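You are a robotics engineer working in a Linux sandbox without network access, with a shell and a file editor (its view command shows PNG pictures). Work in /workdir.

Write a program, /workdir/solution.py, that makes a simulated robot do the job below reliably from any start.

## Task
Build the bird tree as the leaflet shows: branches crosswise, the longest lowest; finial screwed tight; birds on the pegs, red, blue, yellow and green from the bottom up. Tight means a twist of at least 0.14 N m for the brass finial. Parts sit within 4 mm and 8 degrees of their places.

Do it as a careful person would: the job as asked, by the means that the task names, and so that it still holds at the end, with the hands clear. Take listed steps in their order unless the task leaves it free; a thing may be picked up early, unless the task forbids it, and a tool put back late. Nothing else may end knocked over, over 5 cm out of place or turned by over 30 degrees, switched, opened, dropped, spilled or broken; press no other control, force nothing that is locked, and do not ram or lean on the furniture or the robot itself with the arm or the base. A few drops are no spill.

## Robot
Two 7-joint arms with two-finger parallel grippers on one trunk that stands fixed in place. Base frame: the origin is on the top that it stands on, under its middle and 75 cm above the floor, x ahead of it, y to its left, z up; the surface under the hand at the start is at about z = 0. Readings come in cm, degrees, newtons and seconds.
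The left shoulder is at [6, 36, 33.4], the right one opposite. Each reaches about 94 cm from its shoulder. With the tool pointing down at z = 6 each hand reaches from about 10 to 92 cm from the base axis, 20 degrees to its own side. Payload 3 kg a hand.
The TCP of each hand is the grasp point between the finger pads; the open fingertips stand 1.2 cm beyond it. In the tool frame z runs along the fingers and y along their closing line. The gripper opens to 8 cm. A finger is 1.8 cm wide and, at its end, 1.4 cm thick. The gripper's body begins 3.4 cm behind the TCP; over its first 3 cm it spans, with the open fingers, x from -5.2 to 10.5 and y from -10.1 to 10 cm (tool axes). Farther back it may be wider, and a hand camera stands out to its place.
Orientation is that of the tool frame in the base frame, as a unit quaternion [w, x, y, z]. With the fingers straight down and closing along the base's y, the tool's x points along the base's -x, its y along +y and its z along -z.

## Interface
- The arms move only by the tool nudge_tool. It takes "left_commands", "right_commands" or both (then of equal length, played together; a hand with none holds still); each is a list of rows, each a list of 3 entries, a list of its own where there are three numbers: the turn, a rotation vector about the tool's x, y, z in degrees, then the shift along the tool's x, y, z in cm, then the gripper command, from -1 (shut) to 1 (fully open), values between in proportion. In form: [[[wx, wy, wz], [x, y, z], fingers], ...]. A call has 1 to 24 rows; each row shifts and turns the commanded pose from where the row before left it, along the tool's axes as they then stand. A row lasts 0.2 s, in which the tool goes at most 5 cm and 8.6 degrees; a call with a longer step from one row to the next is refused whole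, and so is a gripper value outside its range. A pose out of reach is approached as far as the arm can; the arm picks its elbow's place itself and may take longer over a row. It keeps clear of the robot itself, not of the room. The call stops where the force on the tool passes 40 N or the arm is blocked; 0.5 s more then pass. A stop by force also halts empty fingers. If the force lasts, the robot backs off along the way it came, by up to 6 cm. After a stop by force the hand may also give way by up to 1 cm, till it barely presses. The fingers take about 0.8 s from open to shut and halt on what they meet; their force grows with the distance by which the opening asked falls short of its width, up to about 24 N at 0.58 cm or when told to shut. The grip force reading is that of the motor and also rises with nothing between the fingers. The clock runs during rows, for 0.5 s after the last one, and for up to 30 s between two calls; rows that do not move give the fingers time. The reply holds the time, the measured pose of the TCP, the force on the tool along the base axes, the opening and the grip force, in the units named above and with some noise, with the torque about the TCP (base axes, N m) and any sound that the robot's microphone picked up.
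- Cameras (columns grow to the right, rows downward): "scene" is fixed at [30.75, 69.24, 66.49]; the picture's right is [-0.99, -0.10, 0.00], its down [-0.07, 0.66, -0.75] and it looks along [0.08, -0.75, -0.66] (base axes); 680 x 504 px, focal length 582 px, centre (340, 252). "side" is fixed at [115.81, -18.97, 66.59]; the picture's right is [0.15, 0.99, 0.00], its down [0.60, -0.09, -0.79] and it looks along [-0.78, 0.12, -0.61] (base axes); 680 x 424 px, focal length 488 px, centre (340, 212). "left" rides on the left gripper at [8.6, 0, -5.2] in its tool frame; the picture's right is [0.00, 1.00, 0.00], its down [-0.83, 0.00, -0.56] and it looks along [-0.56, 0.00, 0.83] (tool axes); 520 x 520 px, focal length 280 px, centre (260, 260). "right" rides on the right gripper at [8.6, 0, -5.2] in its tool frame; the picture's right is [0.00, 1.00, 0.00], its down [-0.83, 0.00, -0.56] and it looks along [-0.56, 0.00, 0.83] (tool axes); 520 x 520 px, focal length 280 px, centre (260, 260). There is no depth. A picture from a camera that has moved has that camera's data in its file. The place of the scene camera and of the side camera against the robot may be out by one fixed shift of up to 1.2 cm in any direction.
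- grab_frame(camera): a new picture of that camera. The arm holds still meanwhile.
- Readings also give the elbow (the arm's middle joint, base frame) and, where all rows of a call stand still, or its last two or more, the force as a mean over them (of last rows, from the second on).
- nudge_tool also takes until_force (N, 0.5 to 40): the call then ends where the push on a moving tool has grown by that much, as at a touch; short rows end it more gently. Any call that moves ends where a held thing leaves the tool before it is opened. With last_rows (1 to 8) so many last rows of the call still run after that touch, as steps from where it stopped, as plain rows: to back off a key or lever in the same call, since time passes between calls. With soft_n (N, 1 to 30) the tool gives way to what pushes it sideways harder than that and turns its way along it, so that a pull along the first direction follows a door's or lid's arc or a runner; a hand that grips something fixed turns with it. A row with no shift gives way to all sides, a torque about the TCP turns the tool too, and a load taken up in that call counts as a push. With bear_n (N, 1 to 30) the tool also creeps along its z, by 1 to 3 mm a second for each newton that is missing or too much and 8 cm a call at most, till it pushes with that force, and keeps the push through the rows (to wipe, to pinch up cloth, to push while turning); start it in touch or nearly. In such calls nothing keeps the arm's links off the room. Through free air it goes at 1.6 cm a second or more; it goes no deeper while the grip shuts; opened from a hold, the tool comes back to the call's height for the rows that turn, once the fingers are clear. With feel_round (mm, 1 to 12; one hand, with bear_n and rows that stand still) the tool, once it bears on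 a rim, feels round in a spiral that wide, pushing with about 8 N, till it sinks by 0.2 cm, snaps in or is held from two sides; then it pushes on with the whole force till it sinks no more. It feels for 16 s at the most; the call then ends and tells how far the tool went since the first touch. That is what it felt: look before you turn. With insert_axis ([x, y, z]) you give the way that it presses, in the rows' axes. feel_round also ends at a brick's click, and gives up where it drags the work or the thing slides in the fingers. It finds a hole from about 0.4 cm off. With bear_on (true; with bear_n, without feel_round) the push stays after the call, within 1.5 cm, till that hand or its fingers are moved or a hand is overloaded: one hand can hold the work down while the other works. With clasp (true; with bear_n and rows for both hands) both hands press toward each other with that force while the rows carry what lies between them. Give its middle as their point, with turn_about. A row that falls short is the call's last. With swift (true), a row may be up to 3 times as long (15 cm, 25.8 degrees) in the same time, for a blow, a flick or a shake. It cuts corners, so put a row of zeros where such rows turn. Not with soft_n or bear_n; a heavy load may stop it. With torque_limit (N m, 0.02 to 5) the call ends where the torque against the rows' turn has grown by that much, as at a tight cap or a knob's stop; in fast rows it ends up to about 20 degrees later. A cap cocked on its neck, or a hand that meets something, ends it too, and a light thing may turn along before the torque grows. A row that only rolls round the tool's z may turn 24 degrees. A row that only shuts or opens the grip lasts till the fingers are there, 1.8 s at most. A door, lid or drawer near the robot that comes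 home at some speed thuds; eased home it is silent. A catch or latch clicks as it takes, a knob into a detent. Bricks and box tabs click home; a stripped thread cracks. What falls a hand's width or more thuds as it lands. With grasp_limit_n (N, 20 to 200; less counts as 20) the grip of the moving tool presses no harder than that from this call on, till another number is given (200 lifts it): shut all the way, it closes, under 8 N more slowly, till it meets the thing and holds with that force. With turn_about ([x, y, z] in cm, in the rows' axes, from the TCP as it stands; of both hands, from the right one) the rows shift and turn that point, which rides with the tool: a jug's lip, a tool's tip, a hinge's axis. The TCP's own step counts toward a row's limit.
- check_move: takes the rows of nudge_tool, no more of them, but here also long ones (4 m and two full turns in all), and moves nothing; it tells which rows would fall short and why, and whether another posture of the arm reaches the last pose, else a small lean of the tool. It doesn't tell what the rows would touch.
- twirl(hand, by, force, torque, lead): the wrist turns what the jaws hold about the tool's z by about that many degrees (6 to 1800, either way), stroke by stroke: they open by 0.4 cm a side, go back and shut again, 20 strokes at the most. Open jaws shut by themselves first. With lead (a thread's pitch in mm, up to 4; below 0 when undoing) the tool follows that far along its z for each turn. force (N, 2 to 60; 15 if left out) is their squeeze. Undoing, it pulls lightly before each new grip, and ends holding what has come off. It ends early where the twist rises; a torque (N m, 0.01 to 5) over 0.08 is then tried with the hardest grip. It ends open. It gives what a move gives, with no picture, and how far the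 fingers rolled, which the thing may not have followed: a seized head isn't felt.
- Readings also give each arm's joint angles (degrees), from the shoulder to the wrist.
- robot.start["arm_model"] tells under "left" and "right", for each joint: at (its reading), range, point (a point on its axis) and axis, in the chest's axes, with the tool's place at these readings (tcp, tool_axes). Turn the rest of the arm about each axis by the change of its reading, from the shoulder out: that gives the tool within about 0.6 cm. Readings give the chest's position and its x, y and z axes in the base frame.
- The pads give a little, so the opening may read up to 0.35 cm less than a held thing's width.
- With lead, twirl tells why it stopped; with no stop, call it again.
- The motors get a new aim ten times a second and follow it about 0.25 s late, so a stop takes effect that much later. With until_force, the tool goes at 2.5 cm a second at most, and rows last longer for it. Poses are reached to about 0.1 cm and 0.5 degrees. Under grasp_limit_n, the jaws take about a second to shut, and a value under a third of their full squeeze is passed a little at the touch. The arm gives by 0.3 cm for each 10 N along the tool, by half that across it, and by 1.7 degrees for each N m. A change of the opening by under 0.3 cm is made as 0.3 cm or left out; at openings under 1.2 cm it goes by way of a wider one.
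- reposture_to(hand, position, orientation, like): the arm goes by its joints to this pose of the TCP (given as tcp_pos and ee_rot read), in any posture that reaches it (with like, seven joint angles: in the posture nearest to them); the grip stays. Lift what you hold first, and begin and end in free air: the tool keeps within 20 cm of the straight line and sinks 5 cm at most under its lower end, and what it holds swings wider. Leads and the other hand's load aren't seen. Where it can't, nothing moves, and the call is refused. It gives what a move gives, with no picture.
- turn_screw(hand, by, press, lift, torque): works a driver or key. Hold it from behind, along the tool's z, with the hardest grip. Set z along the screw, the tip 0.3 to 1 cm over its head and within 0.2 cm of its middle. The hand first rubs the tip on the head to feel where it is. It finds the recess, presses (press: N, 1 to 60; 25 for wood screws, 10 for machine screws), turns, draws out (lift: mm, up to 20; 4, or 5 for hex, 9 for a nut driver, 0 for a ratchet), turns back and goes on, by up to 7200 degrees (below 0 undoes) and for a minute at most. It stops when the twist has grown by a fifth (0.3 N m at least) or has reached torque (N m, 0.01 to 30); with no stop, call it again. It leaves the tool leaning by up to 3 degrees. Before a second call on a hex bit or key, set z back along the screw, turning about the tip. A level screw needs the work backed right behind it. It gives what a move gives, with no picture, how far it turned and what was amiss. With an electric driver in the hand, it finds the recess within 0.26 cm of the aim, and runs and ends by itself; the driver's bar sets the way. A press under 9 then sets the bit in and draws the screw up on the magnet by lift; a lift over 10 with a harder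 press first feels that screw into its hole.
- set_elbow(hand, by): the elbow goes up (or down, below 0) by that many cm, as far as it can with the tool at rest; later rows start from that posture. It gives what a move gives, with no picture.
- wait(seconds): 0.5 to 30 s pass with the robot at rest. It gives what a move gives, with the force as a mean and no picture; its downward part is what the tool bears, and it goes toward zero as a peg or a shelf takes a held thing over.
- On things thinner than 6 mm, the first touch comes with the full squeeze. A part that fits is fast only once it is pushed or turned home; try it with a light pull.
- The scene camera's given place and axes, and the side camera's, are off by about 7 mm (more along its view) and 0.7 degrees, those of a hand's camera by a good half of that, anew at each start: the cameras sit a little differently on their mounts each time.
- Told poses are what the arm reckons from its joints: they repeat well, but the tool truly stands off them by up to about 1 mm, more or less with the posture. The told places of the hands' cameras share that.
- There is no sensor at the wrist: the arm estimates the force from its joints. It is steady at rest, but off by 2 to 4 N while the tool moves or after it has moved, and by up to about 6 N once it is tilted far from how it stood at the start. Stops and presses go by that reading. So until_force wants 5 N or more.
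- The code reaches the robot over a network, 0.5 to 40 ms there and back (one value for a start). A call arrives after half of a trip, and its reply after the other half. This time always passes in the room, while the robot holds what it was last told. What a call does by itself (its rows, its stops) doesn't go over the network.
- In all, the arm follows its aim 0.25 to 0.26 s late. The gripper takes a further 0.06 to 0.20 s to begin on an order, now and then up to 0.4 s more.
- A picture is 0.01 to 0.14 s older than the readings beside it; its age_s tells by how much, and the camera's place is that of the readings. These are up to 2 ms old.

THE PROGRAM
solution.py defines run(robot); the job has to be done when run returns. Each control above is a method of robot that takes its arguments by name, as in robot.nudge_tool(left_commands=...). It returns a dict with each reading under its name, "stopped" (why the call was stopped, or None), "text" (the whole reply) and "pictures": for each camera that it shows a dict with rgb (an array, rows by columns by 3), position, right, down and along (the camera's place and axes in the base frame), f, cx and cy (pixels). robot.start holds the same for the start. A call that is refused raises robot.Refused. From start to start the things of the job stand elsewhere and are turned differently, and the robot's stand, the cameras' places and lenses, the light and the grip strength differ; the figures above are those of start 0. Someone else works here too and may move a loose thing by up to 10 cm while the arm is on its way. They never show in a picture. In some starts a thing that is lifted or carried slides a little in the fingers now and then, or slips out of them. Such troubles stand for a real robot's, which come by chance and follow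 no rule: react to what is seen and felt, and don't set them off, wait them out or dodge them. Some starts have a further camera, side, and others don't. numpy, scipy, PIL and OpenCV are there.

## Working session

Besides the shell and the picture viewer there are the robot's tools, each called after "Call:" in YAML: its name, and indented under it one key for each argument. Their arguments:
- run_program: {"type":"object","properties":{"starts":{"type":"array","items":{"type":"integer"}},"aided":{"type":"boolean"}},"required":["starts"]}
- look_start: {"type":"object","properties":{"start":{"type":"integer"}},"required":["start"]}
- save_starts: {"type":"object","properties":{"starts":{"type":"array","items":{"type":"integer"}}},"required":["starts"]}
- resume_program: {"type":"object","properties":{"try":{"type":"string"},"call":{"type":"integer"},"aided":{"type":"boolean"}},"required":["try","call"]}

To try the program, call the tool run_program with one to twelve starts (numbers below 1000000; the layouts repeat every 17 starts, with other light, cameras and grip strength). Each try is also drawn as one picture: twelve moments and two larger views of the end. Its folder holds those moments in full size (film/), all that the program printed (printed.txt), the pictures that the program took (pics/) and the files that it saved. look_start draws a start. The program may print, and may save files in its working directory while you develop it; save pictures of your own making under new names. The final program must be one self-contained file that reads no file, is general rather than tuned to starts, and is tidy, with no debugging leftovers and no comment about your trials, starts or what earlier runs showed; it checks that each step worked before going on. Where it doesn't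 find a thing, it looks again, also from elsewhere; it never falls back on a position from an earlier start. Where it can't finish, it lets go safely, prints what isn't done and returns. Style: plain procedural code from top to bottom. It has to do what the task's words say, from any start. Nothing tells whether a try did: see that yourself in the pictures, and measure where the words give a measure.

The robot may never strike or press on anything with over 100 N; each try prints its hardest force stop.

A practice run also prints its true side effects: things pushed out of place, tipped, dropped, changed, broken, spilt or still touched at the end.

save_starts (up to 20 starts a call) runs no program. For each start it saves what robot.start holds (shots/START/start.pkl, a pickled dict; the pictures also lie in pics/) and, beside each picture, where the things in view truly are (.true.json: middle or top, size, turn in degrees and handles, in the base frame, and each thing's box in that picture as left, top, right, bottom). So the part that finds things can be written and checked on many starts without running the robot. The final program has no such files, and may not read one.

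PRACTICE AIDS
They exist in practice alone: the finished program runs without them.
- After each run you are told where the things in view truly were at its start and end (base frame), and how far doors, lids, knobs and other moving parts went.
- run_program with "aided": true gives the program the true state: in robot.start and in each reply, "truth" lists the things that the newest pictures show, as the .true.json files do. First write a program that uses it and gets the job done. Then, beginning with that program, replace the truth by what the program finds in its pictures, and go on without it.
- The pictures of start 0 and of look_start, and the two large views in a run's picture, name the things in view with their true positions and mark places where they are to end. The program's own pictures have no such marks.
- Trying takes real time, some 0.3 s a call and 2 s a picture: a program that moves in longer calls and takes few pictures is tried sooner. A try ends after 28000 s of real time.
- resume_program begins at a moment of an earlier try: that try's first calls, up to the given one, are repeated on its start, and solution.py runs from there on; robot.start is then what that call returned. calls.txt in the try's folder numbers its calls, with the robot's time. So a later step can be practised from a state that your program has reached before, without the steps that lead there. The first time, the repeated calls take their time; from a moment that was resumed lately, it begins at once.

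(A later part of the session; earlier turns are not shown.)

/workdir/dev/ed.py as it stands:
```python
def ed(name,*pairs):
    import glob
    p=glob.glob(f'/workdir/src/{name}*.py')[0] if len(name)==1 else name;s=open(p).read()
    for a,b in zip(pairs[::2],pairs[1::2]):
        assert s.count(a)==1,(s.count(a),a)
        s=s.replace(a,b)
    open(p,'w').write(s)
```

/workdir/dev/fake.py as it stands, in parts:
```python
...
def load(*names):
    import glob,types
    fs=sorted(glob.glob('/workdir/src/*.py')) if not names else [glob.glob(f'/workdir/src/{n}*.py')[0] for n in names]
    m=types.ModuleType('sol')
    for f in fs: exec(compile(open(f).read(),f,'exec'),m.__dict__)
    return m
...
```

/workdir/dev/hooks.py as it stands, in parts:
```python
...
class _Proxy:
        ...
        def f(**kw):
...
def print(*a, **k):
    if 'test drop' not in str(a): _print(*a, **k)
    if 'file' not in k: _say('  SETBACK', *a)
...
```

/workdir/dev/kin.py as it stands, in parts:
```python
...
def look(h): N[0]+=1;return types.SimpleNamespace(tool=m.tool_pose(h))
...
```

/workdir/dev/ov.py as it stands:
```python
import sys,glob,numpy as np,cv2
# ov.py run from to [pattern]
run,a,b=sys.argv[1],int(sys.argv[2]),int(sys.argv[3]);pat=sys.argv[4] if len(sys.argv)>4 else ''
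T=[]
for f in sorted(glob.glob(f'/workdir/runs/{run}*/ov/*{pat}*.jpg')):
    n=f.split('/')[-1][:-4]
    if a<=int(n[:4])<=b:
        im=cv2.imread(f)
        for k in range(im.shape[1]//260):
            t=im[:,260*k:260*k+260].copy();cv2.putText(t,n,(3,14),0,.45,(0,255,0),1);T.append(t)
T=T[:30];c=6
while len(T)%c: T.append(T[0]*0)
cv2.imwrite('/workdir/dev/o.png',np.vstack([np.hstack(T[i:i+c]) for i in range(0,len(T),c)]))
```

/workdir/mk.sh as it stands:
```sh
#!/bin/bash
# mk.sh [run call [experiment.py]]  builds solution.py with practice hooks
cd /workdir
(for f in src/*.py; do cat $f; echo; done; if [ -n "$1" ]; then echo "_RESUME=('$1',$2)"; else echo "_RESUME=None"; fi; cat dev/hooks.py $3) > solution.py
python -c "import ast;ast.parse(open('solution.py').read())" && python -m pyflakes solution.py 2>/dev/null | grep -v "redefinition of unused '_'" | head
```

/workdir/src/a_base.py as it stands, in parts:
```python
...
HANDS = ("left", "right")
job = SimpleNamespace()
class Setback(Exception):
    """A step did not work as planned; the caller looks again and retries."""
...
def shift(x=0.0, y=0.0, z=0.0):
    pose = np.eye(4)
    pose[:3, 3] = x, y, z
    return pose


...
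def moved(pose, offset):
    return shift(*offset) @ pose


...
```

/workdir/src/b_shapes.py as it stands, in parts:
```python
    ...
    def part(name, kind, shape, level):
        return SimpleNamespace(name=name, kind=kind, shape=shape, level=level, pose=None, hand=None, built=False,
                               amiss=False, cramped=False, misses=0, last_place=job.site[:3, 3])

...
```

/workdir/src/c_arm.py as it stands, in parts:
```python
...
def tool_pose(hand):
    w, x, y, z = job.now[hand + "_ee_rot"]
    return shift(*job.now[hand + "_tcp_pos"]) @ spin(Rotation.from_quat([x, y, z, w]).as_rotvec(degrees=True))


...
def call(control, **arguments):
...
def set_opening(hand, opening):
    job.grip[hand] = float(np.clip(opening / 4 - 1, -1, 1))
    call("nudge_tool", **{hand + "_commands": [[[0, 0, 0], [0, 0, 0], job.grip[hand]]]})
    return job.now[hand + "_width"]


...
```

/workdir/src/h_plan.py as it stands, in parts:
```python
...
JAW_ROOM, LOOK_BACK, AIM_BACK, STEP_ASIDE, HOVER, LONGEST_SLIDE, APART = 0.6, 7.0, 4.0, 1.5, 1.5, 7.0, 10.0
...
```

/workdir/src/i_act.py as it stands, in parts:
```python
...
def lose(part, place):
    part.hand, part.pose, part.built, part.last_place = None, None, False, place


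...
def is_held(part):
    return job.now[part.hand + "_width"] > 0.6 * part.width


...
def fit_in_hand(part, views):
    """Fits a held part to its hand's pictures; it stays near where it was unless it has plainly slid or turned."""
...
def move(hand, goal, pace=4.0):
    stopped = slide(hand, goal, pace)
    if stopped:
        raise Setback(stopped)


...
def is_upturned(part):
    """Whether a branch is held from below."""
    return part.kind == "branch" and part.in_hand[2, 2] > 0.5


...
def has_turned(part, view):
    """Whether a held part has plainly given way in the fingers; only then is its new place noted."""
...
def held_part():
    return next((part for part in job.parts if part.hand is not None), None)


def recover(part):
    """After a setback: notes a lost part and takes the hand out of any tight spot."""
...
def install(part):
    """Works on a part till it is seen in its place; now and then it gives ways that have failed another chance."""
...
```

Call:
run_program:
  starts: [162,164,165,166,167,168,169,170,171,172,173,174]

```text
start 162: the program ran to its end; ended at 1432 s after 936 calls; force stops 0; side effects: none; picture: runs/052_start162/film.png
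truly, at the start (base frame, cm): square tree stem middle [41.7, -44.0, 2.5], turned -79.0 degrees; wooden spacer middle [69.6, -6.7, 1.4], turned -107.0 degrees; perching bird middle [43.6, -3.3, 3.1], turned 65.0 degrees; perching bird middle [50.2, 25.8, 3.1], turned -173.0 degrees; perching bird middle [42.7, 17.8, 3.1], turned -165.0 degrees; wooden spacer middle [68.4, 8.0, 1.4], turned -88.0 degrees; long branch middle [52.3, -41.5, 2.2], turned 90.0 degrees; perching bird middle [58.5, -0.9, 3.1], turned -171.0 degrees; longest branch middle [47.0, -47.0, 2.2], turned 90.0 degrees; wooden spacer middle [45.3, 25.0, 2.8], turned -21.0 degrees; perching bird middle [43.7, 3.3, 3.1], turned 41.0 degrees; perching bird middle [69.6, 22.3, 1.9], turned -170.0 degrees; perching bird middle [33.8, 9.7, 1.4], turned -86.0 degrees; wooden spacer middle [56.5, 17.0, 2.8], turned -168.0 degrees; shortest branch middle [62.0, -29.5, 2.2], turned -13.0 degrees; perching bird middle [67.8, -14.6, 1.9], turned 169.0 degrees
truly, at the end (base frame, cm): square tree stem middle [52.6, -17.0, 11.8], turned -91.0 degrees; wooden spacer middle [52.6, -16.9, 9.8], turned -97.0 degrees; perching bird middle [52.3, -6.7, 10.0], turned 90.0 degrees; perching bird middle [52.0, -27.3, 10.0], turned 90.0 degrees; perching bird middle [43.4, -16.7, 14.2], turned 90.0 degrees; wooden spacer middle [52.5, -17.0, 5.6], turned 66.0 degrees; long branch middle [52.6, -17.0, 12.3], turned -2.0 degrees; perching bird middle [60.9, -17.3, 14.2], turned 92.0 degrees; longest branch middle [52.5, -17.0, 8.1], turned -91.0 degrees; wooden spacer middle [52.6, -17.0, 14.0], turned -114.0 degrees; perching bird middle [52.3, -10.6, 18.4], turned 92.0 degrees; perching bird middle [52.2, -23.4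, 18.4], turned 90.0 degrees; perching bird middle [47.4, -16.9, 22.6], turned 88.0 degrees; wooden spacer middle [52.6, -17.0, 18.1], turned 128.0 degrees; shortest branch middle [52.7, -17.0, 20.7], turned -1.0 degrees; perching bird middle [57.0, -17.1, 22.6], turned 90.0 degrees
23 cm branch: stopped (right hand): the held thing left the tool; the commanded pose is now the measured one
second red bird: it cannot go on as it is held
The bird tree is built.

start 164: the program ran to its end; ended at 1287 s after 854 calls; force stops 0; side effects: none; picture: runs/052_start164/film.png
truly, at the start (base frame, cm): square tree stem middle [41.7, -44.0, 2.5], turned -99.0 degrees; wooden spacer middle [67.7, 8.9, 1.4], turned -86.0 degrees; perching bird middle [43.6, -3.3, 3.1], turned 65.0 degrees; perching bird middle [51.6, 9.3, 3.1], turned 115.0 degrees; perching bird middle [65.8, 14.5, 3.1], turned -34.0 degrees; wooden spacer middle [36.2, 3.4, 2.0], turned 85.0 degrees; long branch middle [52.3, -41.5, 2.2], turned 90.0 degrees; perching bird middle [61.8, -6.7, 3.1], turned -5.0 degrees; longest branch middle [47.0, -47.0, 2.2], turned 90.0 degrees; wooden spacer middle [64.0, 23.3, 2.8], turned 151.0 degrees; perching bird middle [62.9, 1.4, 3.1], turned 24.0 degrees; perching bird middle [42.9, 25.6, 3.1], turned -69.0 degrees; perching bird middle [35.6, 12.4, 1.9], turned -84.0 degrees; wooden spacer middle [45.7, 19.2, 2.8], turned -6.0 degrees; shortest branch middle [33.9, -50.0, 1.0], turned 127.0 degrees; perching bird middle [52.0, 2.0, 3.1], turned 102.0 degrees
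truly, at the end (base frame, cm): square tree stem middle [52.5, -17.0, 11.8], turned 89.0 degrees; wooden spacer middle [52.5, -17.0, 5.6], turned 113.0 degrees; perching bird middle [52.5, -6.7, 10.0], turned 88.0 degrees; perching bird middle [51.6, -27.3, 10.0], turned 91.0 degrees; perching bird middle [60.8, -17.0, 14.2], turned 90.0 degrees; wooden spacer middle [52.4, -16.9, 9.8], turned 41.0 degrees; long branch middle [52.4, -17.0, 12.3], turned -180.0 degrees; perching bird middle [43.2, -17.1, 14.2], turned 90.0 degrees; longest branch middle [52.5, -17.0, 8.1], turned -93.0 degrees; wooden spacer middle [52.4, -16.9, 14.0], turned 119.0 degrees; perching bird middle [52.2, -10.6, 18.4], turned 89.0 degrees; perching bird middle [52.0, -23.3, 18.4], turned 90.0 degrees; perching bird middle [47.3, -16.9, 22.6], turned 90.0 degrees; wooden spacer middle [52.5, -16.9, 18.1], turned -43.0 degrees; shortest branch middle [52.5, -17.0, 20.7], turned 179.0 degrees; perching bird middle [56.9, -17.0, 22.6], turned 91.0 degrees
The bird tree is built.

start 165: the program ran to its end; ended at 1247 s after 834 calls; force stops 0; side effects: none; picture: runs/052_start165/film.png
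truly, at the start (base frame, cm): square tree stem middle [41.7, -44.0, 2.5], turned -66.0 degrees; wooden spacer middle [63.3, -12.4, 2.8], turned -69.0 degrees; perching bird middle [49.4, 5.5, 3.1], turned -24.0 degrees; perching bird middle [48.3, 26.5, 3.1], turned -54.0 degrees; perching bird middle [40.9, 23.3, 3.1], turned 91.0 degrees; wooden spacer middle [70.1, -10.0, 1.6], turned 131.0 degrees; long branch middle [52.3, -41.5, 2.2], turned 90.0 degrees; perching bird middle [67.7, 3.8, 1.9], turned -16.0 degrees; longest branch middle [47.0, -47.0, 2.2], turned 90.0 degrees; wooden spacer middle [57.4, 22.5, 2.8], turned -102.0 degrees; perching bird middle [70.3, -1.1, 1.1], turned -134.0 degrees; perching bird middle [40.9, 17.2, 3.1], turned -169.0 degrees; perching bird middle [39.4, 10.6, 3.1], turned -29.0 degrees; wooden spacer middle [68.3, 20.2, 1.6], turned -84.0 degrees; shortest branch middle [64.8, -44.4, 2.2], turned -109.0 degrees; perching bird middle [51.8, -3.1, 3.1], turned 29.0 degrees
truly, at the end (base frame, cm): square tree stem middle [52.5, -17.0, 11.8], turned -91.0 degrees; wooden spacer middle [52.5, -17.0, 9.8], turned -3.0 degrees; perching bird middle [51.8, -27.2, 10.0], turned 89.0 degrees; perching bird middle [52.3, -6.7, 10.0], turned 90.0 degrees; perching bird middle [60.8, -17.0, 14.2], turned 91.0 degrees; wooden spacer middle [52.5, -17.0, 14.0], turned 92.0 degrees; long branch middle [52.5, -17.0, 12.3], turned 0.0 degrees; perching bird middle [43.2, -16.9, 14.2], turned 90.0 degrees; longest branch middle [52.5, -17.0, 8.1], turned -92.0 degrees; wooden spacer middle [52.5, -17.0, 5.6], turned -47.0 degrees; perching bird middle [52.0, -23.4, 18.4], turned 88.0 degrees; perching bird middle [52.2, -10.7,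 18.4], turned 89.0 degrees; perching bird middle [56.8, -17.1, 22.6], turned 88.0 degrees; wooden spacer middle [52.5, -17.0, 18.1], turned -176.0 degrees; shortest branch middle [52.5, -17.0, 20.7], turned 179.0 degrees; perching bird middle [47.3, -17.0, 22.6], turned 90.0 degrees
first yellow bird: the jaws closed to 2.7 cm instead of 3.5 cm
The bird tree is built.

start 166: the program ran to its end; ended at 1410 s after 919 calls; force stops 0; side effects: none; picture: runs/052_start166/film.png
truly, at the start (base frame, cm): square tree stem middle [53.5, -29.9, 2.5], turned -48.0 degrees; wooden spacer middle [36.8, 26.0, 1.6], turned -114.0 degrees; perching bird middle [34.0, 11.2, 3.1], turned -126.0 degrees; perching bird middle [24.0, 14.1, 3.1], turned 35.0 degrees; perching bird middle [12.3, 22.5, 3.1], turned -37.0 degrees; wooden spacer middle [47.0, 15.3, 1.4], turned 133.0 degrees; long branch middle [47.7, -15.6, 2.2], turned -133.0 degrees; perching bird middle [28.9, 7.6, 3.1], turned 146.0 degrees; longest branch middle [59.4, -28.3, 2.2], turned 135.0 degrees; wooden spacer middle [25.0, 20.1, 2.8], turned 29.0 degrees; perching bird middle [40.7, 20.0, 1.9], turned 18.0 degrees; perching bird middle [16.6, 17.4, 3.1], turned -155.0 degrees; perching bird middle [17.0, 9.3, 3.1], turned 124.0 degrees; wooden spacer middle [26.0, 36.3, 1.6], turned -34.0 degrees; shortest branch middle [66.4, -5.2, 1.8], turned 83.0 degrees; perching bird middle [19.3, -4.4, 1.4], turned -43.0 degrees
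truly, at the end (base frame, cm): square tree stem middle [42.1, -3.2, 11.8], turned 135.0 degrees; wooden spacer middle [42.1, -3.2, 14.0], turned -140.0 degrees; perching bird middle [49.0, -10.8, 10.0], turned 135.0 degrees; perching bird middle [34.7, 3.9, 10.0], turned 135.0 degrees; perching bird middle [35.5, -9.6, 14.2], turned 135.0 degrees; wooden spacer middle [42.1, -3.2, 5.6], turned 112.0 degrees; long branch middle [42.1, -3.1, 12.3], turned -135.0 degrees; perching bird middle [48.0, 2.7, 14.2], turned 134.0 degrees; longest branch middle [42.1, -3.2, 8.1], turned 134.0 degrees; wooden spacer middle [42.1, -3.2, 18.1], turned -14.0 degrees; perching bird middle [37.3, 1.0, 18.4], turned 135.0 degrees; perching bird middle [46.3, -7.9, 18.4], turned 135.0 degrees; perching bird middle [45.2, -0.1, 22.6], turned 136.0 degrees; wooden spacer middle [42.1, -3.2, 9.8], turned -17.0 degrees; shortest branch middle [42.1, -3.1, 20.7], turned 45.0 degrees; perching bird middle [38.5, -6.8, 22.6], turned 135.0 degrees
first green bird: it cannot go on as it is held
The bird tree is built.

start 167: the program ran to its end; ended at 1346 s after 872 calls; force stops 0; side effects: none; picture: runs/052_start167/film.png
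truly, at the start (base frame, cm): square tree stem middle [41.7, -44.0, 2.5], turned -102.0 degrees; wooden spacer middle [59.4, -3.7, 2.8], turned -9.0 degrees; perching bird middle [45.8, -0.9, 3.1], turned 85.0 degrees; perching bird middle [52.1, 7.3, 3.1], turned -45.0 degrees; perching bird middle [49.5, 21.6, 3.1], turned 121.0 degrees; wooden spacer middle [63.8, 7.3, 2.8], turned 98.0 degrees; long branch middle [52.3, -41.5, 2.2], turned 90.0 degrees; perching bird middle [70.2, -3.2, 1.9], turned -140.0 degrees; longest branch middle [47.0, -47.0, 2.2], turned 90.0 degrees; wooden spacer middle [63.4, 17.5, 2.8], turned -11.0 degrees; perching bird middle [70.8, 2.5, 1.9], turned -75.0 degrees; perching bird middle [56.4, 19.7, 3.1], turned -127.0 degrees; perching bird middle [33.0, 7.0, 1.6], turned -83.0 degrees; wooden spacer middle [62.8, 24.6, 2.8], turned 155.0 degrees; shortest branch middle [65.3, -30.7, 2.2], turned -59.0 degrees; perching bird middle [71.1, -13.7, 1.6], turned 97.0 degrees
truly, at the end (base frame, cm): square tree stem middle [52.5, -17.0, 11.8], turned -91.0 degrees; wooden spacer middle [52.5, -17.0, 5.6], turned -40.0 degrees; perching bird middle [52.2, -6.6, 10.0], turned 90.0 degrees; perching bird middle [51.9, -27.2, 10.0], turned 90.0 degrees; perching bird middle [43.3, -16.8, 14.2], turned 90.0 degrees; wooden spacer middle [52.5, -17.0, 18.1], turned 69.0 degrees; long branch middle [52.5, -17.0, 12.3], turned 179.0 degrees; perching bird middle [60.9, -17.2, 14.2], turned 89.0 degrees; longest branch middle [52.5, -17.0, 8.1], turned -91.0 degrees; wooden spacer middle [52.5, -17.0, 9.8], turned 47.0 degrees; perching bird middle [52.0, -23.4, 18.4], turned 89.0 degrees; perching bird middle [52.2, -10.6, 18.4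], turned 89.0 degrees; perching bird middle [56.8, -17.0, 22.6], turned 91.0 degrees; wooden spacer middle [52.5, -17.0, 14.0], turned 93.0 degrees; shortest branch middle [52.5, -17.0, 20.7], turned -1.0 degrees; perching bird middle [47.3, -17.0, 22.6], turned 91.0 degrees
The bird tree is built.

start 168: the program ran to its end; ended at 1300 s after 848 calls; force stops 0; side effects: none; picture: runs/052_start168/film.png
truly, at the start (base frame, cm): square tree stem middle [41.7, -44.0, 2.5], turned -95.0 degrees; wooden spacer middle [65.6, -1.9, 2.8], turned -38.0 degrees; perching bird middle [67.7, -9.5, 1.9], turned -170.0 degrees; perching bird middle [33.2, 7.5, 1.9], turned -106.0 degrees; perching bird middle [58.9, 11.4, 3.1], turned 39.0 degrees; wooden spacer middle [41.9, 2.7, 2.8], turned -133.0 degrees; long branch middle [52.3, -41.5, 2.2], turned 90.0 degrees; perching bird middle [65.6, 8.0, 3.1], turned 172.0 degrees; longest branch middle [47.0, -47.0, 2.2], turned 90.0 degrees; wooden spacer middle [35.9, 12.6, 1.4], turned 92.0 degrees; perching bird middle [47.3, 3.1, 3.1], turned -177.0 degrees; perching bird middle [49.5, 23.5, 3.1], turned -137.0 degrees; perching bird middle [46.9, 9.8, 3.1], turned 51.0 degrees; wooden spacer middle [65.0, 18.9, 2.8], turned 89.0 degrees; shortest branch middle [68.0, -27.4, 1.5], turned -100.0 degrees; perching bird middle [61.8, -10.7, 3.1], turned 153.0 degrees
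truly, at the end (base frame, cm): square tree stem middle [52.5, -17.0, 11.8], turned -91.0 degrees; wooden spacer middle [52.4, -17.0, 14.0], turned -42.0 degrees; perching bird middle [52.4, -6.7, 10.0], turned 90.0 degrees; perching bird middle [51.7, -27.4, 10.0], turned 89.0 degrees; perching bird middle [43.2, -16.7, 14.2], turned 90.0 degrees; wooden spacer middle [52.5, -17.0, 9.8], turned -76.0 degrees; long branch middle [52.4, -17.0, 12.3], turned 178.0 degrees; perching bird middle [60.8, -17.3, 14.2], turned 91.0 degrees; longest branch middle [52.5, -17.0, 8.1], turned -92.0 degrees; wooden spacer middle [52.5, -17.0, 5.6], turned 27.0 degrees; perching bird middle [51.9, -23.4, 18.4], turned 91.0 degrees; perching bird middle [52.3, -10.6, 18.4], turned 90.0 degrees; perching bird middle [47.3, -16.9, 22.6], turned 88.0 degrees; wooden spacer middle [52.5, -17.0, 18.1], turned 55.0 degrees; shortest branch middle [52.4, -17.0, 20.7], turned 179.0 degrees; perching bird middle [56.7, -17.0, 22.6], turned 90.0 degrees
15 cm branch: the hand met something on its way
15 cm branch: it lies otherwise than it did
The bird tree is built.

start 169: the program ran to its end; ended at 1267 s after 830 calls; force stops 0; side effects: tree bird blue1 is still touched; picture: runs/052_start169/film.png
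truly, at the start (base frame, cm): square tree stem middle [41.7, -44.0, 2.5], turned -82.0 degrees; wooden spacer middle [40.1, -1.7, 2.8], turned -174.0 degrees; perching bird middle [70.4, -13.2, 1.4], turned 63.0 degrees; perching bird middle [33.4, 13.5, 1.9], turned 133.0 degrees; perching bird middle [67.6, 13.5, 1.9], turned 159.0 degrees; wooden spacer middle [62.5, 3.8, 2.8], turned -179.0 degrees; long branch middle [52.3, -41.5, 2.2], turned 90.0 degrees; perching bird middle [58.4, -1.6, 3.1], turned -95.0 degrees; longest branch middle [47.0, -47.0, 2.2], turned 90.0 degrees; wooden spacer middle [59.0, 23.8, 2.8], turned -23.0 degrees; perching bird middle [67.7, 0.2, 1.9], turned 41.0 degrees; perching bird middle [70.1, 24.8, 1.7], turned 91.0 degrees; perching bird middle [35.2, 8.1, 1.9], turned -65.0 degrees; wooden spacer middle [48.9, 20.2, 2.8], turned 85.0 degrees; shortest branch middle [70.2, -44.0, 1.0], turned 74.0 degrees; perching bird middle [56.6, 3.2, 3.1], turned 172.0 degrees
truly, at the end (base frame, cm): square tree stem middle [52.5, -17.0, 11.8], turned -90.0 degrees; wooden spacer middle [52.5, -16.9, 18.1], turned 170.0 degrees; perching bird middle [51.6, -27.3, 10.0], turned 91.0 degrees; perching bird middle [52.6, -6.6, 10.0], turned 91.0 degrees; perching bird middle [67.6, 13.5, 1.9], turned 159.0 degrees; wooden spacer middle [52.6, -17.0, 14.0], turned 171.0 degrees; long branch middle [52.5, -17.0, 12.3], turned -1.0 degrees; perching bird middle [39.6, 42.2, 41.4], turned -77.0 degrees; longest branch middle [52.5, -17.0, 8.1], turned -93.0 degrees; wooden spacer middle [52.5, -16.9, 9.8], turned 171.0 degrees; perching bird middle [67.7, 0.2, 1.9], turned 41.0 degrees; perching bird middle [70.1, 24.8, 1.7], turned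 91.0 degrees; perching bird middle [35.2, 8.1, 1.9], turned -65.0 degrees; wooden spacer middle [52.5, -17.1, 5.6], turned -3.0 degrees; shortest branch middle [52.6, -17.0, 20.7], turned -1.0 degrees; perching bird middle [56.6, 3.2, 3.1], turned 172.0 degrees
first red bird: it cannot go on as it is held
first blue bird: it slipped out of the fingers
Giving up: the first blue bird was not found.
Not done: first blue bird, second blue bird, first yellow bird, second yellow bird, first green bird, second green bird.

start 170: the program ran to its end; ended at 1375 s after 894 calls; force stops 0; side effects: none; picture: runs/052_start170/film.png
truly, at the start (base frame, cm): square tree stem middle [53.5, -29.9, 2.5], turned -32.0 degrees; wooden spacer middle [48.6, 14.7, 1.4], turned -45.0 degrees; perching bird middle [26.1, 0.2, 3.1], turned 110.0 degrees; perching bird middle [22.8, 14.8, 3.1], turned 160.0 degrees; perching bird middle [9.6, 15.9, 3.1], turned 112.0 degrees; wooden spacer middle [33.2, 20.4, 2.8], turned -52.0 degrees; long branch middle [59.3, -20.7, 2.2], turned 135.0 degrees; perching bird middle [24.4, 5.9, 3.1], turned 134.0 degrees; longest branch middle [59.4, -28.3, 2.2], turned 135.0 degrees; wooden spacer middle [18.2, 25.0, 2.8], turned 161.0 degrees; perching bird middle [33.9, 12.1, 3.1], turned 51.0 degrees; perching bird middle [5.7, 11.4, 1.9], turned -58.0 degrees; perching bird middle [17.0, 9.3, 3.1], turned 124.0 degrees; wooden spacer middle [25.4, 31.3, 2.8], turned 140.0 degrees; shortest branch middle [58.2, 2.7, 1.0], turned 128.0 degrees; perching bird middle [31.8, 6.1, 3.1], turned 74.0 degrees
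truly, at the end (base frame, cm): square tree stem middle [42.1, -3.2, 11.8], turned 134.0 degrees; wooden spacer middle [42.1, -3.2, 5.6], turned -157.0 degrees; perching bird middle [48.9, -10.9, 10.0], turned 134.0 degrees; perching bird middle [34.7, 4.0, 10.0], turned 134.0 degrees; perching bird middle [48.2, 2.6, 14.2], turned 135.0 degrees; wooden spacer middle [42.1, -3.1, 9.8], turned -10.0 degrees; long branch middle [42.1, -3.1, 12.3], turned -136.0 degrees; perching bird middle [35.5, -9.5, 14.2], turned 135.0 degrees; longest branch middle [42.1, -3.2, 8.1], turned 134.0 degrees; wooden spacer middle [42.1, -3.1, 18.1], turned 56.0 degrees; perching bird middle [37.5, 1.2, 18.4], turned 135.0 degrees; perching bird middle [46.2, -8.0, 18.4], turned 135.0 degrees; perching bird middle [45.3, -0.1, 22.6], turned 135.0 degrees; wooden spacer middle [42.2, -3.1, 14.0], turned -178.0 degrees; shortest branch middle [42.2, -3.1, 20.7], turned 44.0 degrees; perching bird middle [38.4, -6.8, 22.6], turned 137.0 degrees
12 cm branch: it lies otherwise than it did
The bird tree is built.

start 171: the program ran to its end; ended at 1279 s after 855 calls; force stops 0; side effects: none; picture: runs/052_start171/film.png
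truly, at the start (base frame, cm): square tree stem middle [41.7, -44.0, 2.5], turned -103.0 degrees; wooden spacer middle [68.6, 2.6, 1.4], turned -96.0 degrees; perching bird middle [43.0, -0.5, 3.1], turned -18.0 degrees; perching bird middle [49.2, 9.9, 3.1], turned 157.0 degrees; perching bird middle [58.6, 17.4, 3.1], turned 49.0 degrees; wooden spacer middle [58.4, 1.5, 2.8], turned -32.0 degrees; long branch middle [52.3, -41.5, 2.2], turned 90.0 degrees; perching bird middle [65.8, -1.8, 3.1], turned -89.0 degrees; longest branch middle [47.0, -47.0, 2.2], turned 90.0 degrees; wooden spacer middle [69.7, 18.1, 1.4], turned 90.0 degrees; perching bird middle [57.8, 7.7, 3.1], turned -150.0 degrees; perching bird middle [47.6, 24.8, 3.1], turned 45.0 degrees; perching bird middle [35.7, 20.1, 1.9], turned -60.0 degrees; wooden spacer middle [52.7, 19.2, 2.8], turned 35.0 degrees; shortest branch middle [63.6, -34.7, 2.2], turned 90.0 degrees; perching bird middle [69.3, -7.6, 1.9], turned -180.0 degrees
truly, at the end (base frame, cm): square tree stem middle [52.5, -17.0, 11.8], turned 89.0 degrees; wooden spacer middle [52.6, -17.0, 9.8], turned -40.0 degrees; perching bird middle [52.2, -6.6, 10.0], turned 91.0 degrees; perching bird middle [52.0, -27.2, 10.0], turned 91.0 degrees; perching bird middle [60.9, -17.1, 14.2], turned 91.0 degrees; wooden spacer middle [52.6, -17.1, 18.1], turned -59.0 degrees; long branch middle [52.6, -17.0, 12.3], turned 179.0 degrees; perching bird middle [43.3, -16.8, 14.2], turned 89.0 degrees; longest branch middle [52.5, -17.0, 8.1], turned -91.0 degrees; wooden spacer middle [52.6, -17.0, 5.6], turned 48.0 degrees; perching bird middle [52.2, -10.8, 18.4], turned 89.0 degrees; perching bird middle [52.0, -23.6, 18.4],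 turned 91.0 degrees; perching bird middle [47.4, -17.1, 22.6], turned 89.0 degrees; wooden spacer middle [52.6, -17.1, 14.0], turned -2.0 degrees; shortest branch middle [52.6, -17.1, 20.7], turned 180.0 degrees; perching bird middle [57.0, -17.2, 22.6], turned 90.0 degrees
The bird tree is built.

start 172: the program ran to its end; ended at 1378 s after 909 calls; force stops 0; side effects: none; picture: runs/052_start172/film.png
truly, at the start (base frame, cm): square tree stem middle [41.7, -44.0, 2.5], turned -87.0 degrees; wooden spacer middle [59.5, -1.9, 2.8], turned -103.0 degrees; perching bird middle [34.2, 4.4, 1.1], turned 93.0 degrees; perching bird middle [51.6, 9.3, 3.1], turned 115.0 degrees; perching bird middle [70.6, 15.2, 1.1], turned -107.0 degrees; wooden spacer middle [64.6, 6.0, 2.8], turned -10.0 degrees; long branch middle [52.3, -41.5, 2.2], turned 90.0 degrees; perching bird middle [48.6, 2.2, 3.1], turned -8.0 degrees; longest branch middle [47.0, -47.0, 2.2], turned 90.0 degrees; wooden spacer middle [39.8, 21.9, 2.8], turned -14.0 degrees; perching bird middle [69.4, -3.7, 1.9], turned -17.0 degrees; perching bird middle [50.1, 19.2, 3.1], turned 134.0 degrees; perching bird middle [37.6, 8.1, 1.9], turned -165.0 degrees; wooden spacer middle [44.1, 11.7, 2.8], turned 26.0 degrees; shortest branch middle [67.8, -40.4, 1.9], turned -169.0 degrees; perching bird middle [61.9, -11.6, 3.1], turned -107.0 degrees
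truly, at the end (base frame, cm): square tree stem middle [52.5, -17.0, 11.8], turned -91.0 degrees; wooden spacer middle [52.5, -17.0, 9.8], turned -69.0 degrees; perching bird middle [52.6, -6.6, 10.0], turned 89.0 degrees; perching bird middle [51.5, -27.2, 10.0], turned 91.0 degrees; perching bird middle [60.9, -17.3, 14.2], turned 89.0 degrees; wooden spacer middle [52.5, -17.0, 14.0], turned -65.0 degrees; long branch middle [52.5, -16.9, 12.3], turned 178.0 degrees; perching bird middle [43.3, -16.6, 14.2], turned 90.0 degrees; longest branch middle [52.5, -17.0, 8.1], turned -93.0 degrees; wooden spacer middle [52.5, -17.0, 18.1], turned -49.0 degrees; perching bird middle [51.9, -23.4, 18.4], turned 91.0 degrees; perching bird middle [52.3, -10.6, 18.4], turned 91.0 degrees; perching bird middle [56.8, -17.0, 22.6], turned 90.0 degrees; wooden spacer middle [52.5, -17.0, 5.6], turned -59.0 degrees; shortest branch middle [52.5, -16.9, 20.7], turned 179.0 degrees; perching bird middle [47.2, -16.8, 22.6], turned 91.0 degrees
first red bird: it would not go on
The bird tree is built.

start 173: the program ran to its end; ended at 1307 s after 846 calls; force stops 0; side effects: none; picture: runs/052_start173/film.png
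truly, at the start (base frame, cm): square tree stem middle [41.7, -44.0, 2.5], turned -102.0 degrees; wooden spacer middle [58.6, -2.9, 2.8], turned -91.0 degrees; perching bird middle [70.0, 4.1, 1.9], turned -9.0 degrees; perching bird middle [51.6, 9.3, 3.1], turned 115.0 degrees; perching bird middle [43.9, 24.7, 3.1], turned -55.0 degrees; wooden spacer middle [65.5, -13.0, 2.8], turned -151.0 degrees; long branch middle [52.3, -41.5, 2.2], turned 90.0 degrees; perching bird middle [69.2, -5.6, 1.9], turned -74.0 degrees; longest branch middle [47.0, -47.0, 2.2], turned 90.0 degrees; wooden spacer middle [55.2, 23.7, 2.8], turned -8.0 degrees; perching bird middle [59.3, 4.9, 3.1], turned -147.0 degrees; perching bird middle [57.3, 17.3, 3.1], turned 31.0 degrees; perching bird middle [35.0, 6.0, 1.1], turned 126.0 degrees; wooden spacer middle [37.1, 18.2, 2.1], turned -146.0 degrees; shortest branch middle [65.6, -20.2, 2.2], turned -25.0 degrees; perching bird middle [68.7, 9.2, 1.9], turned 101.0 degrees
truly, at the end (base frame, cm): square tree stem middle [52.5, -17.0, 11.8], turned -91.0 degrees; wooden spacer middle [52.6, -17.0, 18.1], turned -91.0 degrees; perching bird middle [51.8, -27.2, 10.0], turned 91.0 degrees; perching bird middle [52.4, -6.7, 10.0], turned 90.0 degrees; perching bird middle [60.9, -17.2, 14.2], turned 90.0 degrees; wooden spacer middle [52.6, -17.0, 14.0], turned -88.0 degrees; long branch middle [52.5, -17.0, 12.3], turned -1.0 degrees; perching bird middle [43.3, -16.8, 14.2], turned 91.0 degrees; longest branch middle [52.5, -17.0, 8.1], turned -92.0 degrees; wooden spacer middle [52.5, -17.0, 9.8], turned 42.0 degrees; perching bird middle [52.0, -23.3, 18.4], turned 88.0 degrees; perching bird middle [52.2, -10.6, 18.4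], turned 90.0 degrees; perching bird middle [47.3, -16.9, 22.6], turned 92.0 degrees; wooden spacer middle [52.5, -17.0, 5.6], turned -159.0 degrees; shortest branch middle [52.5, -16.9, 20.7], turned -1.0 degrees; perching bird middle [56.9, -17.0, 22.6], turned 90.0 degrees
second red bird: it cannot go on as it is held
The bird tree is built.

start 174: the program ran to its end; ended at 1284 s after 869 calls; force stops 0; side effects: none; picture: runs/052_start174/film.png
truly, at the start (base frame, cm): square tree stem middle [41.7, -44.0, 2.5], turned -83.0 degrees; wooden spacer middle [69.2, -9.5, 1.6], turned -99.0 degrees; perching bird middle [50.2, -1.1, 3.1], turned 39.0 degrees; perching bird middle [51.6, 9.3, 3.1], turned 115.0 degrees; perching bird middle [39.8, 15.0, 3.1], turned 39.0 degrees; wooden spacer middle [64.4, 5.1, 2.8], turned 4.0 degrees; long branch middle [52.3, -41.5, 2.2], turned 90.0 degrees; perching bird middle [55.9, 3.4, 3.1], turned 133.0 degrees; longest branch middle [47.0, -47.0, 2.2], turned 90.0 degrees; wooden spacer middle [68.1, 11.3, 1.6], turned 130.0 degrees; perching bird middle [41.9, 0.6, 3.1], turned 133.0 degrees; perching bird middle [57.9, 21.1, 3.1], turned 81.0 degrees; perching bird middle [34.2, 10.9, 1.9], turned -139.0 degrees; wooden spacer middle [49.1, 22.6, 2.8], turned 157.0 degrees; shortest branch middle [68.7, -23.0, 1.0], turned -100.0 degrees; perching bird middle [60.7, -2.6, 3.1], turned -31.0 degrees
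truly, at the end (base frame, cm): square tree stem middle [52.5, -17.0, 11.8], turned 90.0 degrees; wooden spacer middle [52.6, -16.9, 18.1], turned -45.0 degrees; perching bird middle [52.2, -6.6, 10.0], turned 90.0 degrees; perching bird middle [51.9, -27.3, 10.0], turned 89.0 degrees; perching bird middle [43.3, -16.7, 14.2], turned 87.0 degrees; wooden spacer middle [52.5, -17.0, 14.0], turned -2.0 degrees; long branch middle [52.5, -16.9, 12.3], turned 179.0 degrees; perching bird middle [60.9, -17.1, 14.2], turned 92.0 degrees; longest branch middle [52.5, -17.0, 8.1], turned -91.0 degrees; wooden spacer middle [52.5, -16.9, 9.8], turned 70.0 degrees; perching bird middle [52.0, -23.3, 18.4], turned 90.0 degrees; perching bird middle [52.1, -10.6, 18.4], turned 89.0 degrees; perching bird middle [56.9, -16.9, 22.6], turned 90.0 degrees; wooden spacer middle [52.5, -17.0, 5.6], turned 66.0 degrees; shortest branch middle [52.5, -16.9, 20.7], turned 0.0 degrees; perching bird middle [47.3, -16.9, 22.6], turned 90.0 degrees
stem: it cannot go on as it is held
first yellow bird: it would not go on
The bird tree is built.
```

```bash
cd /workdir/runs/052_start169; awk '/=== first blue/{f=1} f' log.txt | cut -c1-190 | head -60; cd ../../dev; n=$(grep "=== first blue" ../runs/052_start169/log.txt | sed 's/\[\([0-9]*\).*/\1/'); python ov.py 052_start169 $n 900
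```

```text
[703 1109s] === first blue bird [ 5.44 15.37  1.2 ] lean 0 real 2026
[703 1109s]   grasp left w2.8 g0.3 (5.7 15.3 3.0 h168 t-30 r0) [2s]
[712 1124s]   refit first blue bird q0.76/0.76 moved [ 0.01 -0.04  0.  ] rot 1 
[712 1124s]   grasp left w2.8 g0.3 (5.7 15.3 3.0 h168 t-30 r0) [1s]
[714 1129s]   feel (5.7 15.3 3.0 h168 t-30 r0) short 0.00 off [0.02 0.07 0.  ] F [0.8, -0.5, 0.7] w3.93
[717 1131s]   SETBACK first blue bird: it slipped out of the fingers
[717 1131s]   search
[730 1147s]   find [('first blue bird', 'no')] [0.18, 0.17, 0.0] [5s]
[766 1189s]   find [('first blue bird', 'no')] [0.19] [2s]
[827 1259s]   find [('first blue bird', 'no')] [0.16, 0.15, 0.0, 0.0] [2s]
[827 1259s]   SETBACK Giving up: the first blue bird was not found.
[830 1267s]   SETBACK Not done: first blue bird, second blue bird, first yellow bird, second yellow bird, first green bird, second green bird.
[830 1267s] END real 2224 cpu 163 MB 421 ['first blue bird', 'second blue bird', 'first yellow bird', 'second yellow bird', 'first green bird', 'second green bird']
```

View /workdir/dev/o.png

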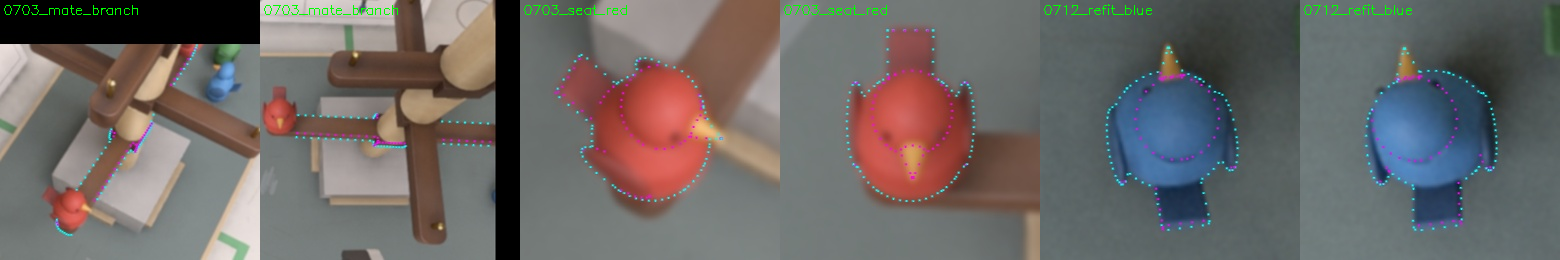

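```bash
cd /workdir/runs/052_start169; sed -n 710,722p calls.txt; python - <<'EOF'
import glob,cv2,numpy as np
d='.'
calls=[int(l.split()[0]) for l in open(d+'/calls.txt') if 'grab_frame' in l]
pics=sorted([f for f in glob.glob(d+'/pics/*.png') if not f.split('/')[-1].startswith('000')],key=lambda f:int(f.split('/')[-1].split('_')[0]))
sel=[(c,f) for c,f in zip(calls,pics) if 710<=c<=740 and 'left' in f][:4];print(sel)
cv2.imwrite('/workdir/dev/o.png',np.hstack([cv2.imread(f) for c,f in sel]))
EOF
ls ck | sort -n | tail -3; ls fits | tail -3; python - <<'EOF'
import pickle
D=pickle.load(open('/workdir/runs/052_start169/fits/0717_hand.pkl','rb'));print({k:v for k,v in D['now'].items() if 'left' in k})
EOF
```

```text
710 1122.3 s grab_frame
711 1123.6 s nudge_tool
712 1123.6 s grab_frame
713 1125.6 s nudge_tool
714 1128.8 s nudge_tool
715 1129.9 s nudge_tool
716 1131.3 s nudge_tool
717 1131.3 s grab_frame
718 1132.6 s reposture_to
719 1133.8 s reposture_to
720 1133.8 s grab_frame
721 1135.9 s reposture_to
722 1135.9 s grab_frame
[(710, './pics/765_left.png'), (712, './pics/767_left.png'), (717, './pics/772_left.png'), (720, './pics/775_left.png')]
652.pkl
677.pkl
703.pkl
0703_seat.pkl
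0712_refit.pkl
0717_hand.pkl
{'left_tcp_pos': [58.9, -1.92, 5.92], 'left_ee_rot': [-0.258, 0.102, 0.96, 0.026], 'left_ft_force': [-0.2, 0.1, 0.1], 'left_wrist_torque': [0.04, -0.08, 0.06], 'left_width': 1.45, 'left_gripper_force': 22.4, 'left_joint angles': [30.2, 56.9, 3.6, 69.0, 7.4, 82.5, 17.9], 'left_elbow': [32.5, 19.99, 43.8], 'left_mean force': [0.75, -0.59, 0.76], "left joints allow a turn about the tool's z of": [250.0, -110.0]}
```

View /workdir/dev/o.png

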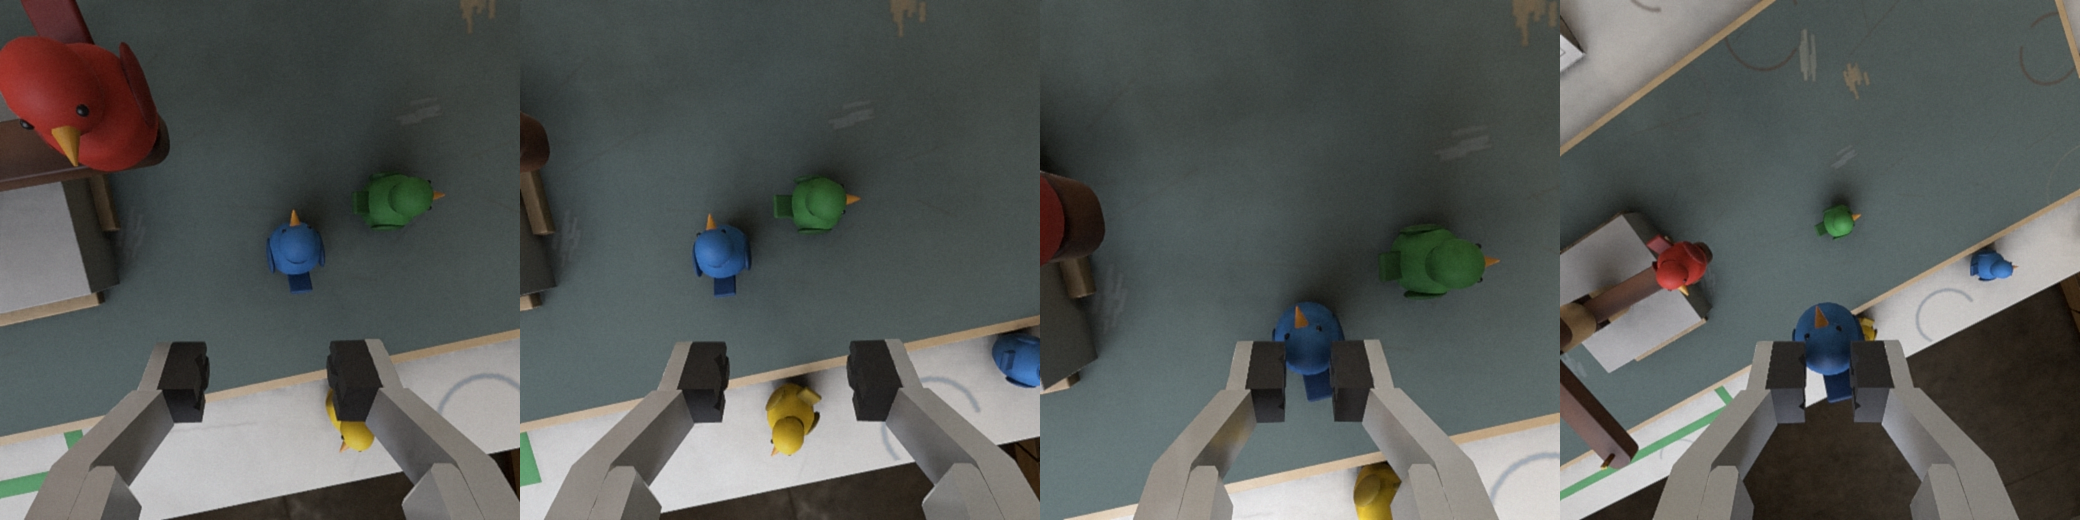

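```bash
cd /workdir/dev; cat > e_169.py <<'EOF'
from ed import ed
ed('i','''def check_hold(part):
    if not is_held(part):
        lose(part, tool_pose(part.hand)[:3, 3])
        raise Setback("it slipped out of the fingers")
''','''def count_as_dropped(part):
    hand = part.hand
    lose(part, tool_pose(hand)[:3, 3])
    set_opening(hand, part.width + JAW_ROOM)
    raise Setback("it slipped out of the fingers")


def check_hold(part):
    """Notes if a part has left the fingers, or if it hangs in them by a thinner piece and has to be put down."""
    if not is_held(part):
        width = set_opening(part.hand, 0)
        if width < 0.15:
            count_as_dropped(part)
        part.in_hand = moved(part.in_hand, -2 * tool_pose(part.hand)[2, :3] * (1, 0, 1))
        part.width, part.misses = width, 2
        raise Setback("it slid in the fingers")
''',
'''        move(taker, taking @ shift(z=-APART))
''','''        move(taker, taking @ shift(z=-APART))
        part.misses += 1
''',
'''    part.hand, part.width, part.in_hand, part.swelling = taker, 1.8, inv(hold), None
''','''    part.hand, part.width, part.in_hand, part.swelling, part.misses = taker, 1.8, inv(hold), None, 0
''',
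'''            view = look(hand)
            if has_turned(part, view):''','''            if not is_held(part):
                return
            view = look(hand)
            if has_turned(part, view):''',
'''        if rolled < 45 or "shut on nothing" not in stopped:  # Else the jaws may only have slid off it.
            check_hold(part)
''','''        slid_off = rolled > 45 and "shut on nothing" in stopped
        if not is_held(part) and not slid_off:
            count_as_dropped(part)
''',
'''    except Setback:
        set_opening(hand, 4)
''','''    except Setback as trouble:
        print("%s: %s" % (part.name, trouble))
''',
'''            if is_upturned(held_part()):''','''            if is_upturned(held_part()) and held_part().misses < 2:''')
EOF
PYTHONPATH=. python e_169.py; cd ..; python - <<'EOF'
import pickle,glob,re
# readings of empty jaws after a slip
for f in sorted(glob.glob('/workdir/runs/0[45]*/log.txt')):
    L=open(f).read().split('\n')
    for i,l in enumerate(L):
        if 'slipped out' in l or 'shut on nothing' in l and 'twirl 7' in l:
            n=int(l.split()[0][1:]);g=glob.glob(f[:-7]+f'fits/{n:04d}_hand.pkl')
            w=[pickle.load(open(g[0],'rb'))['now'][h+'_width'] for h in ('left','right')] if g else None
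            print(f.split('/')[-2],l[:130],w)
EOF
```

```text
040_start113 [354 587s]    twirl 720 the grip shut on nothing 23.12 [52.44, -17.18, 22.79] 0.43 None
040_start113 [358 663s]   SETBACK finial: it slipped out of the fingers None
048_start134 [484 833s]    twirl 720 the grip shut on nothing 23.23 [52.41, -16.74, 25.11] 0.0 None
048_start134 [487 870s]    twirl 720 the grip shut on nothing 22.98 [52.44, -16.9, 25.12] 0.0 None
048_start134 [488 926s]   SETBACK finial: it slipped out of the fingers None
052_start169 [717 1131s]   SETBACK first blue bird: it slipped out of the fingers [1.45, 5.31]
```

```bash
cd /workdir; cat > dev/x_169.py <<'EOF'

def experiment():
    D = _pk.load(open('/workdir/runs/052_start169/fits/0717_hand.pkl', 'rb'))
    for p, q in zip(job.parts, D['parts']): vars(p).update(q)
    part = job.parts[D['index']]; job.due = part; job.moving = 'left'
    call("wait", seconds=0.5)
    job.aim = {hand: tool_pose(hand) for hand in HANDS}
    job.grip = {'left': -1.0, 'right': job.now["right_width"] / 4 - 1}
    try:
        fit_in_hand(part, [look('left')])
    except Setback as trouble:
        print(trouble); recover(part)
    install(part)
    print('installed', part.name)
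EOF
./mk.sh 052_start169 703 dev/x_169.py
```

```text
(no output)
```

Call:
resume_program:
  try: "052_start169"
  call: 716

```text
start 169: the program ran to its end; ended at 1204 s after 55 calls; force stops 0; side effects: none; picture: runs/053_start169/film.png
truly, at the start (base frame, cm): square tree stem middle [41.7, -44.0, 2.5], turned -82.0 degrees; wooden spacer middle [40.1, -1.7, 2.8], turned -174.0 degrees; perching bird middle [70.4, -13.2, 1.4], turned 63.0 degrees; perching bird middle [33.4, 13.5, 1.9], turned 133.0 degrees; perching bird middle [67.6, 13.5, 1.9], turned 159.0 degrees; wooden spacer middle [62.5, 3.8, 2.8], turned -179.0 degrees; long branch middle [52.3, -41.5, 2.2], turned 90.0 degrees; perching bird middle [58.4, -1.6, 3.1], turned -95.0 degrees; longest branch middle [47.0, -47.0, 2.2], turned 90.0 degrees; wooden spacer middle [59.0, 23.8, 2.8], turned -23.0 degrees; perching bird middle [67.7, 0.2, 1.9], turned 41.0 degrees; perching bird middle [70.1, 24.8, 1.7], turned 91.0 degrees; perching bird middle [35.2, 8.1, 1.9], turned -65.0 degrees; wooden spacer middle [48.9, 20.2, 2.8], turned 85.0 degrees; shortest branch middle [70.2, -44.0, 1.0], turned 74.0 degrees; perching bird middle [56.6, 3.2, 3.1], turned 172.0 degrees
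truly, at the end (base frame, cm): square tree stem middle [52.6, -17.0, 11.8], turned -91.0 degrees; wooden spacer middle [52.7, -16.9, 18.3], turned 170.0 degrees; perching bird middle [51.6, -27.3, 10.0], turned 91.0 degrees; perching bird middle [52.6, -6.7, 10.0], turned 91.0 degrees; perching bird middle [67.6, 13.5, 1.9], turned 159.0 degrees; wooden spacer middle [52.7, -17.0, 14.1], turned 172.0 degrees; long branch middle [52.6, -17.0, 12.4], turned -1.0 degrees; perching bird middle [61.1, -17.0, 13.7], turned 90.0 degrees; longest branch middle [52.5, -17.0, 8.1], turned -93.0 degrees; wooden spacer middle [52.5, -16.9, 9.8], turned 172.0 degrees; perching bird middle [67.7, 0.2, 1.9], turned 41.0 degrees; perching bird middle [70.1, 24.8, 1.7], turned 91.0 degrees; perching bird middle [35.2, 8.1, 1.9], turned -65.0 degrees; wooden spacer middle [52.5, -17.1, 5.6], turned -3.0 degrees; shortest branch middle [52.7, -16.9, 20.9], turned -1.0 degrees; perching bird middle [56.6, 3.2, 3.1], turned 172.0 degrees
it slid in the fingers
installed first blue bird
```

```bash
cd /workdir/runs; cut -c1-200 053_start169/log.txt
```

```text
[706 1133s]   SETBACK it slid in the fingers
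[707 1134s] === first blue bird [ 5.45 15.32  1.2 ] lean 0 real 1526
[707 1134s]   mount
[707 1134s]   seat (-9.1 -0.1 16.2 h-7 t-30 r0) drop 0.0
[707 1134s]   put_down
[714 1146s]    ! nudge_tool stopped in row 5 (left hand): the force on the tool changed by as much as was asked; the commanded pose now li 
[714 1147s]   feel (-9.2 17.9 5.0 h23 t-30 r0) short 0.94 off [-0.34 -0.2   0.85] F [0.3, 0.1, 0.8] w1.42
[716 1150s]   put_down done None 
[716 1150s]   grasp right w2.8 g0.3 (-9.2 18.0 3.0 h-120 t-38 r0) [2s]
[728 1168s]   refit first blue bird q0.72/0.72 moved [-0.13 -0.06  0.  ] rot 6 
[728 1168s]   grasp right w2.8 g0.3 (-9.3 18.0 3.0 h-121 t-38 r0) [1s]
[730 1173s]   feel (-9.3 18.0 3.0 h-121 t-38 r0) short 0.00 off [ 0.05 -0.05  0.04] F [-0.1, -0.1, -0.4] w4.52
[733 1176s]   in hand q0.61 w2.54 d[-0.01  0.   -0.01] r[ 1.36  0.04 -1.  ] 
[733 1176s]   mount
[733 1176s]   seat (9.1 0.2 14.2 h-159 t-37 r0) drop 0.0
[741 1184s]   in hand q0.60 w2.54 d[-0.02  0.    0.  ] r[-0.08 -0.    0.25] 
[741 1184s]   mate q0.55 d[-0.01  0.08 -0.15] r[-0.42 -0.04 -1.88] 
[741 1184s]   seat (9.1 0.0 14.1 h-159 t-38 r0) drop 0.0
[745 1191s]   feel (9.1 0.0 14.1 h-159 t-38 r0) short 0.00 off [-0.02  0.01  0.  ] F [1.4, -0.1, 0.7] w2.54
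[746 1191s]   in hand q0.61 w2.54 d[-0.01  0.    0.02] r[ 0.28  0.38 -0.29] 
[746 1191s]   sag -0.16
[758 1204s]   mate q0.59 d[ 0.15 -0.01  0.19] r[0.38 3.94 0.31] 
[758 1204s]   seated True tw-0.1 q0.66 d[-0.13  0.05  0.  ] r[-0.19 -0.62 -0.4 ] 
[758 1204s]   SETBACK installed first blue bird
[758 1204s] END real 1619 cpu 13 MB 254 ['second blue bird', 'first yellow bird', 'second yellow bird', 'first green bird', 'second green bird']
```

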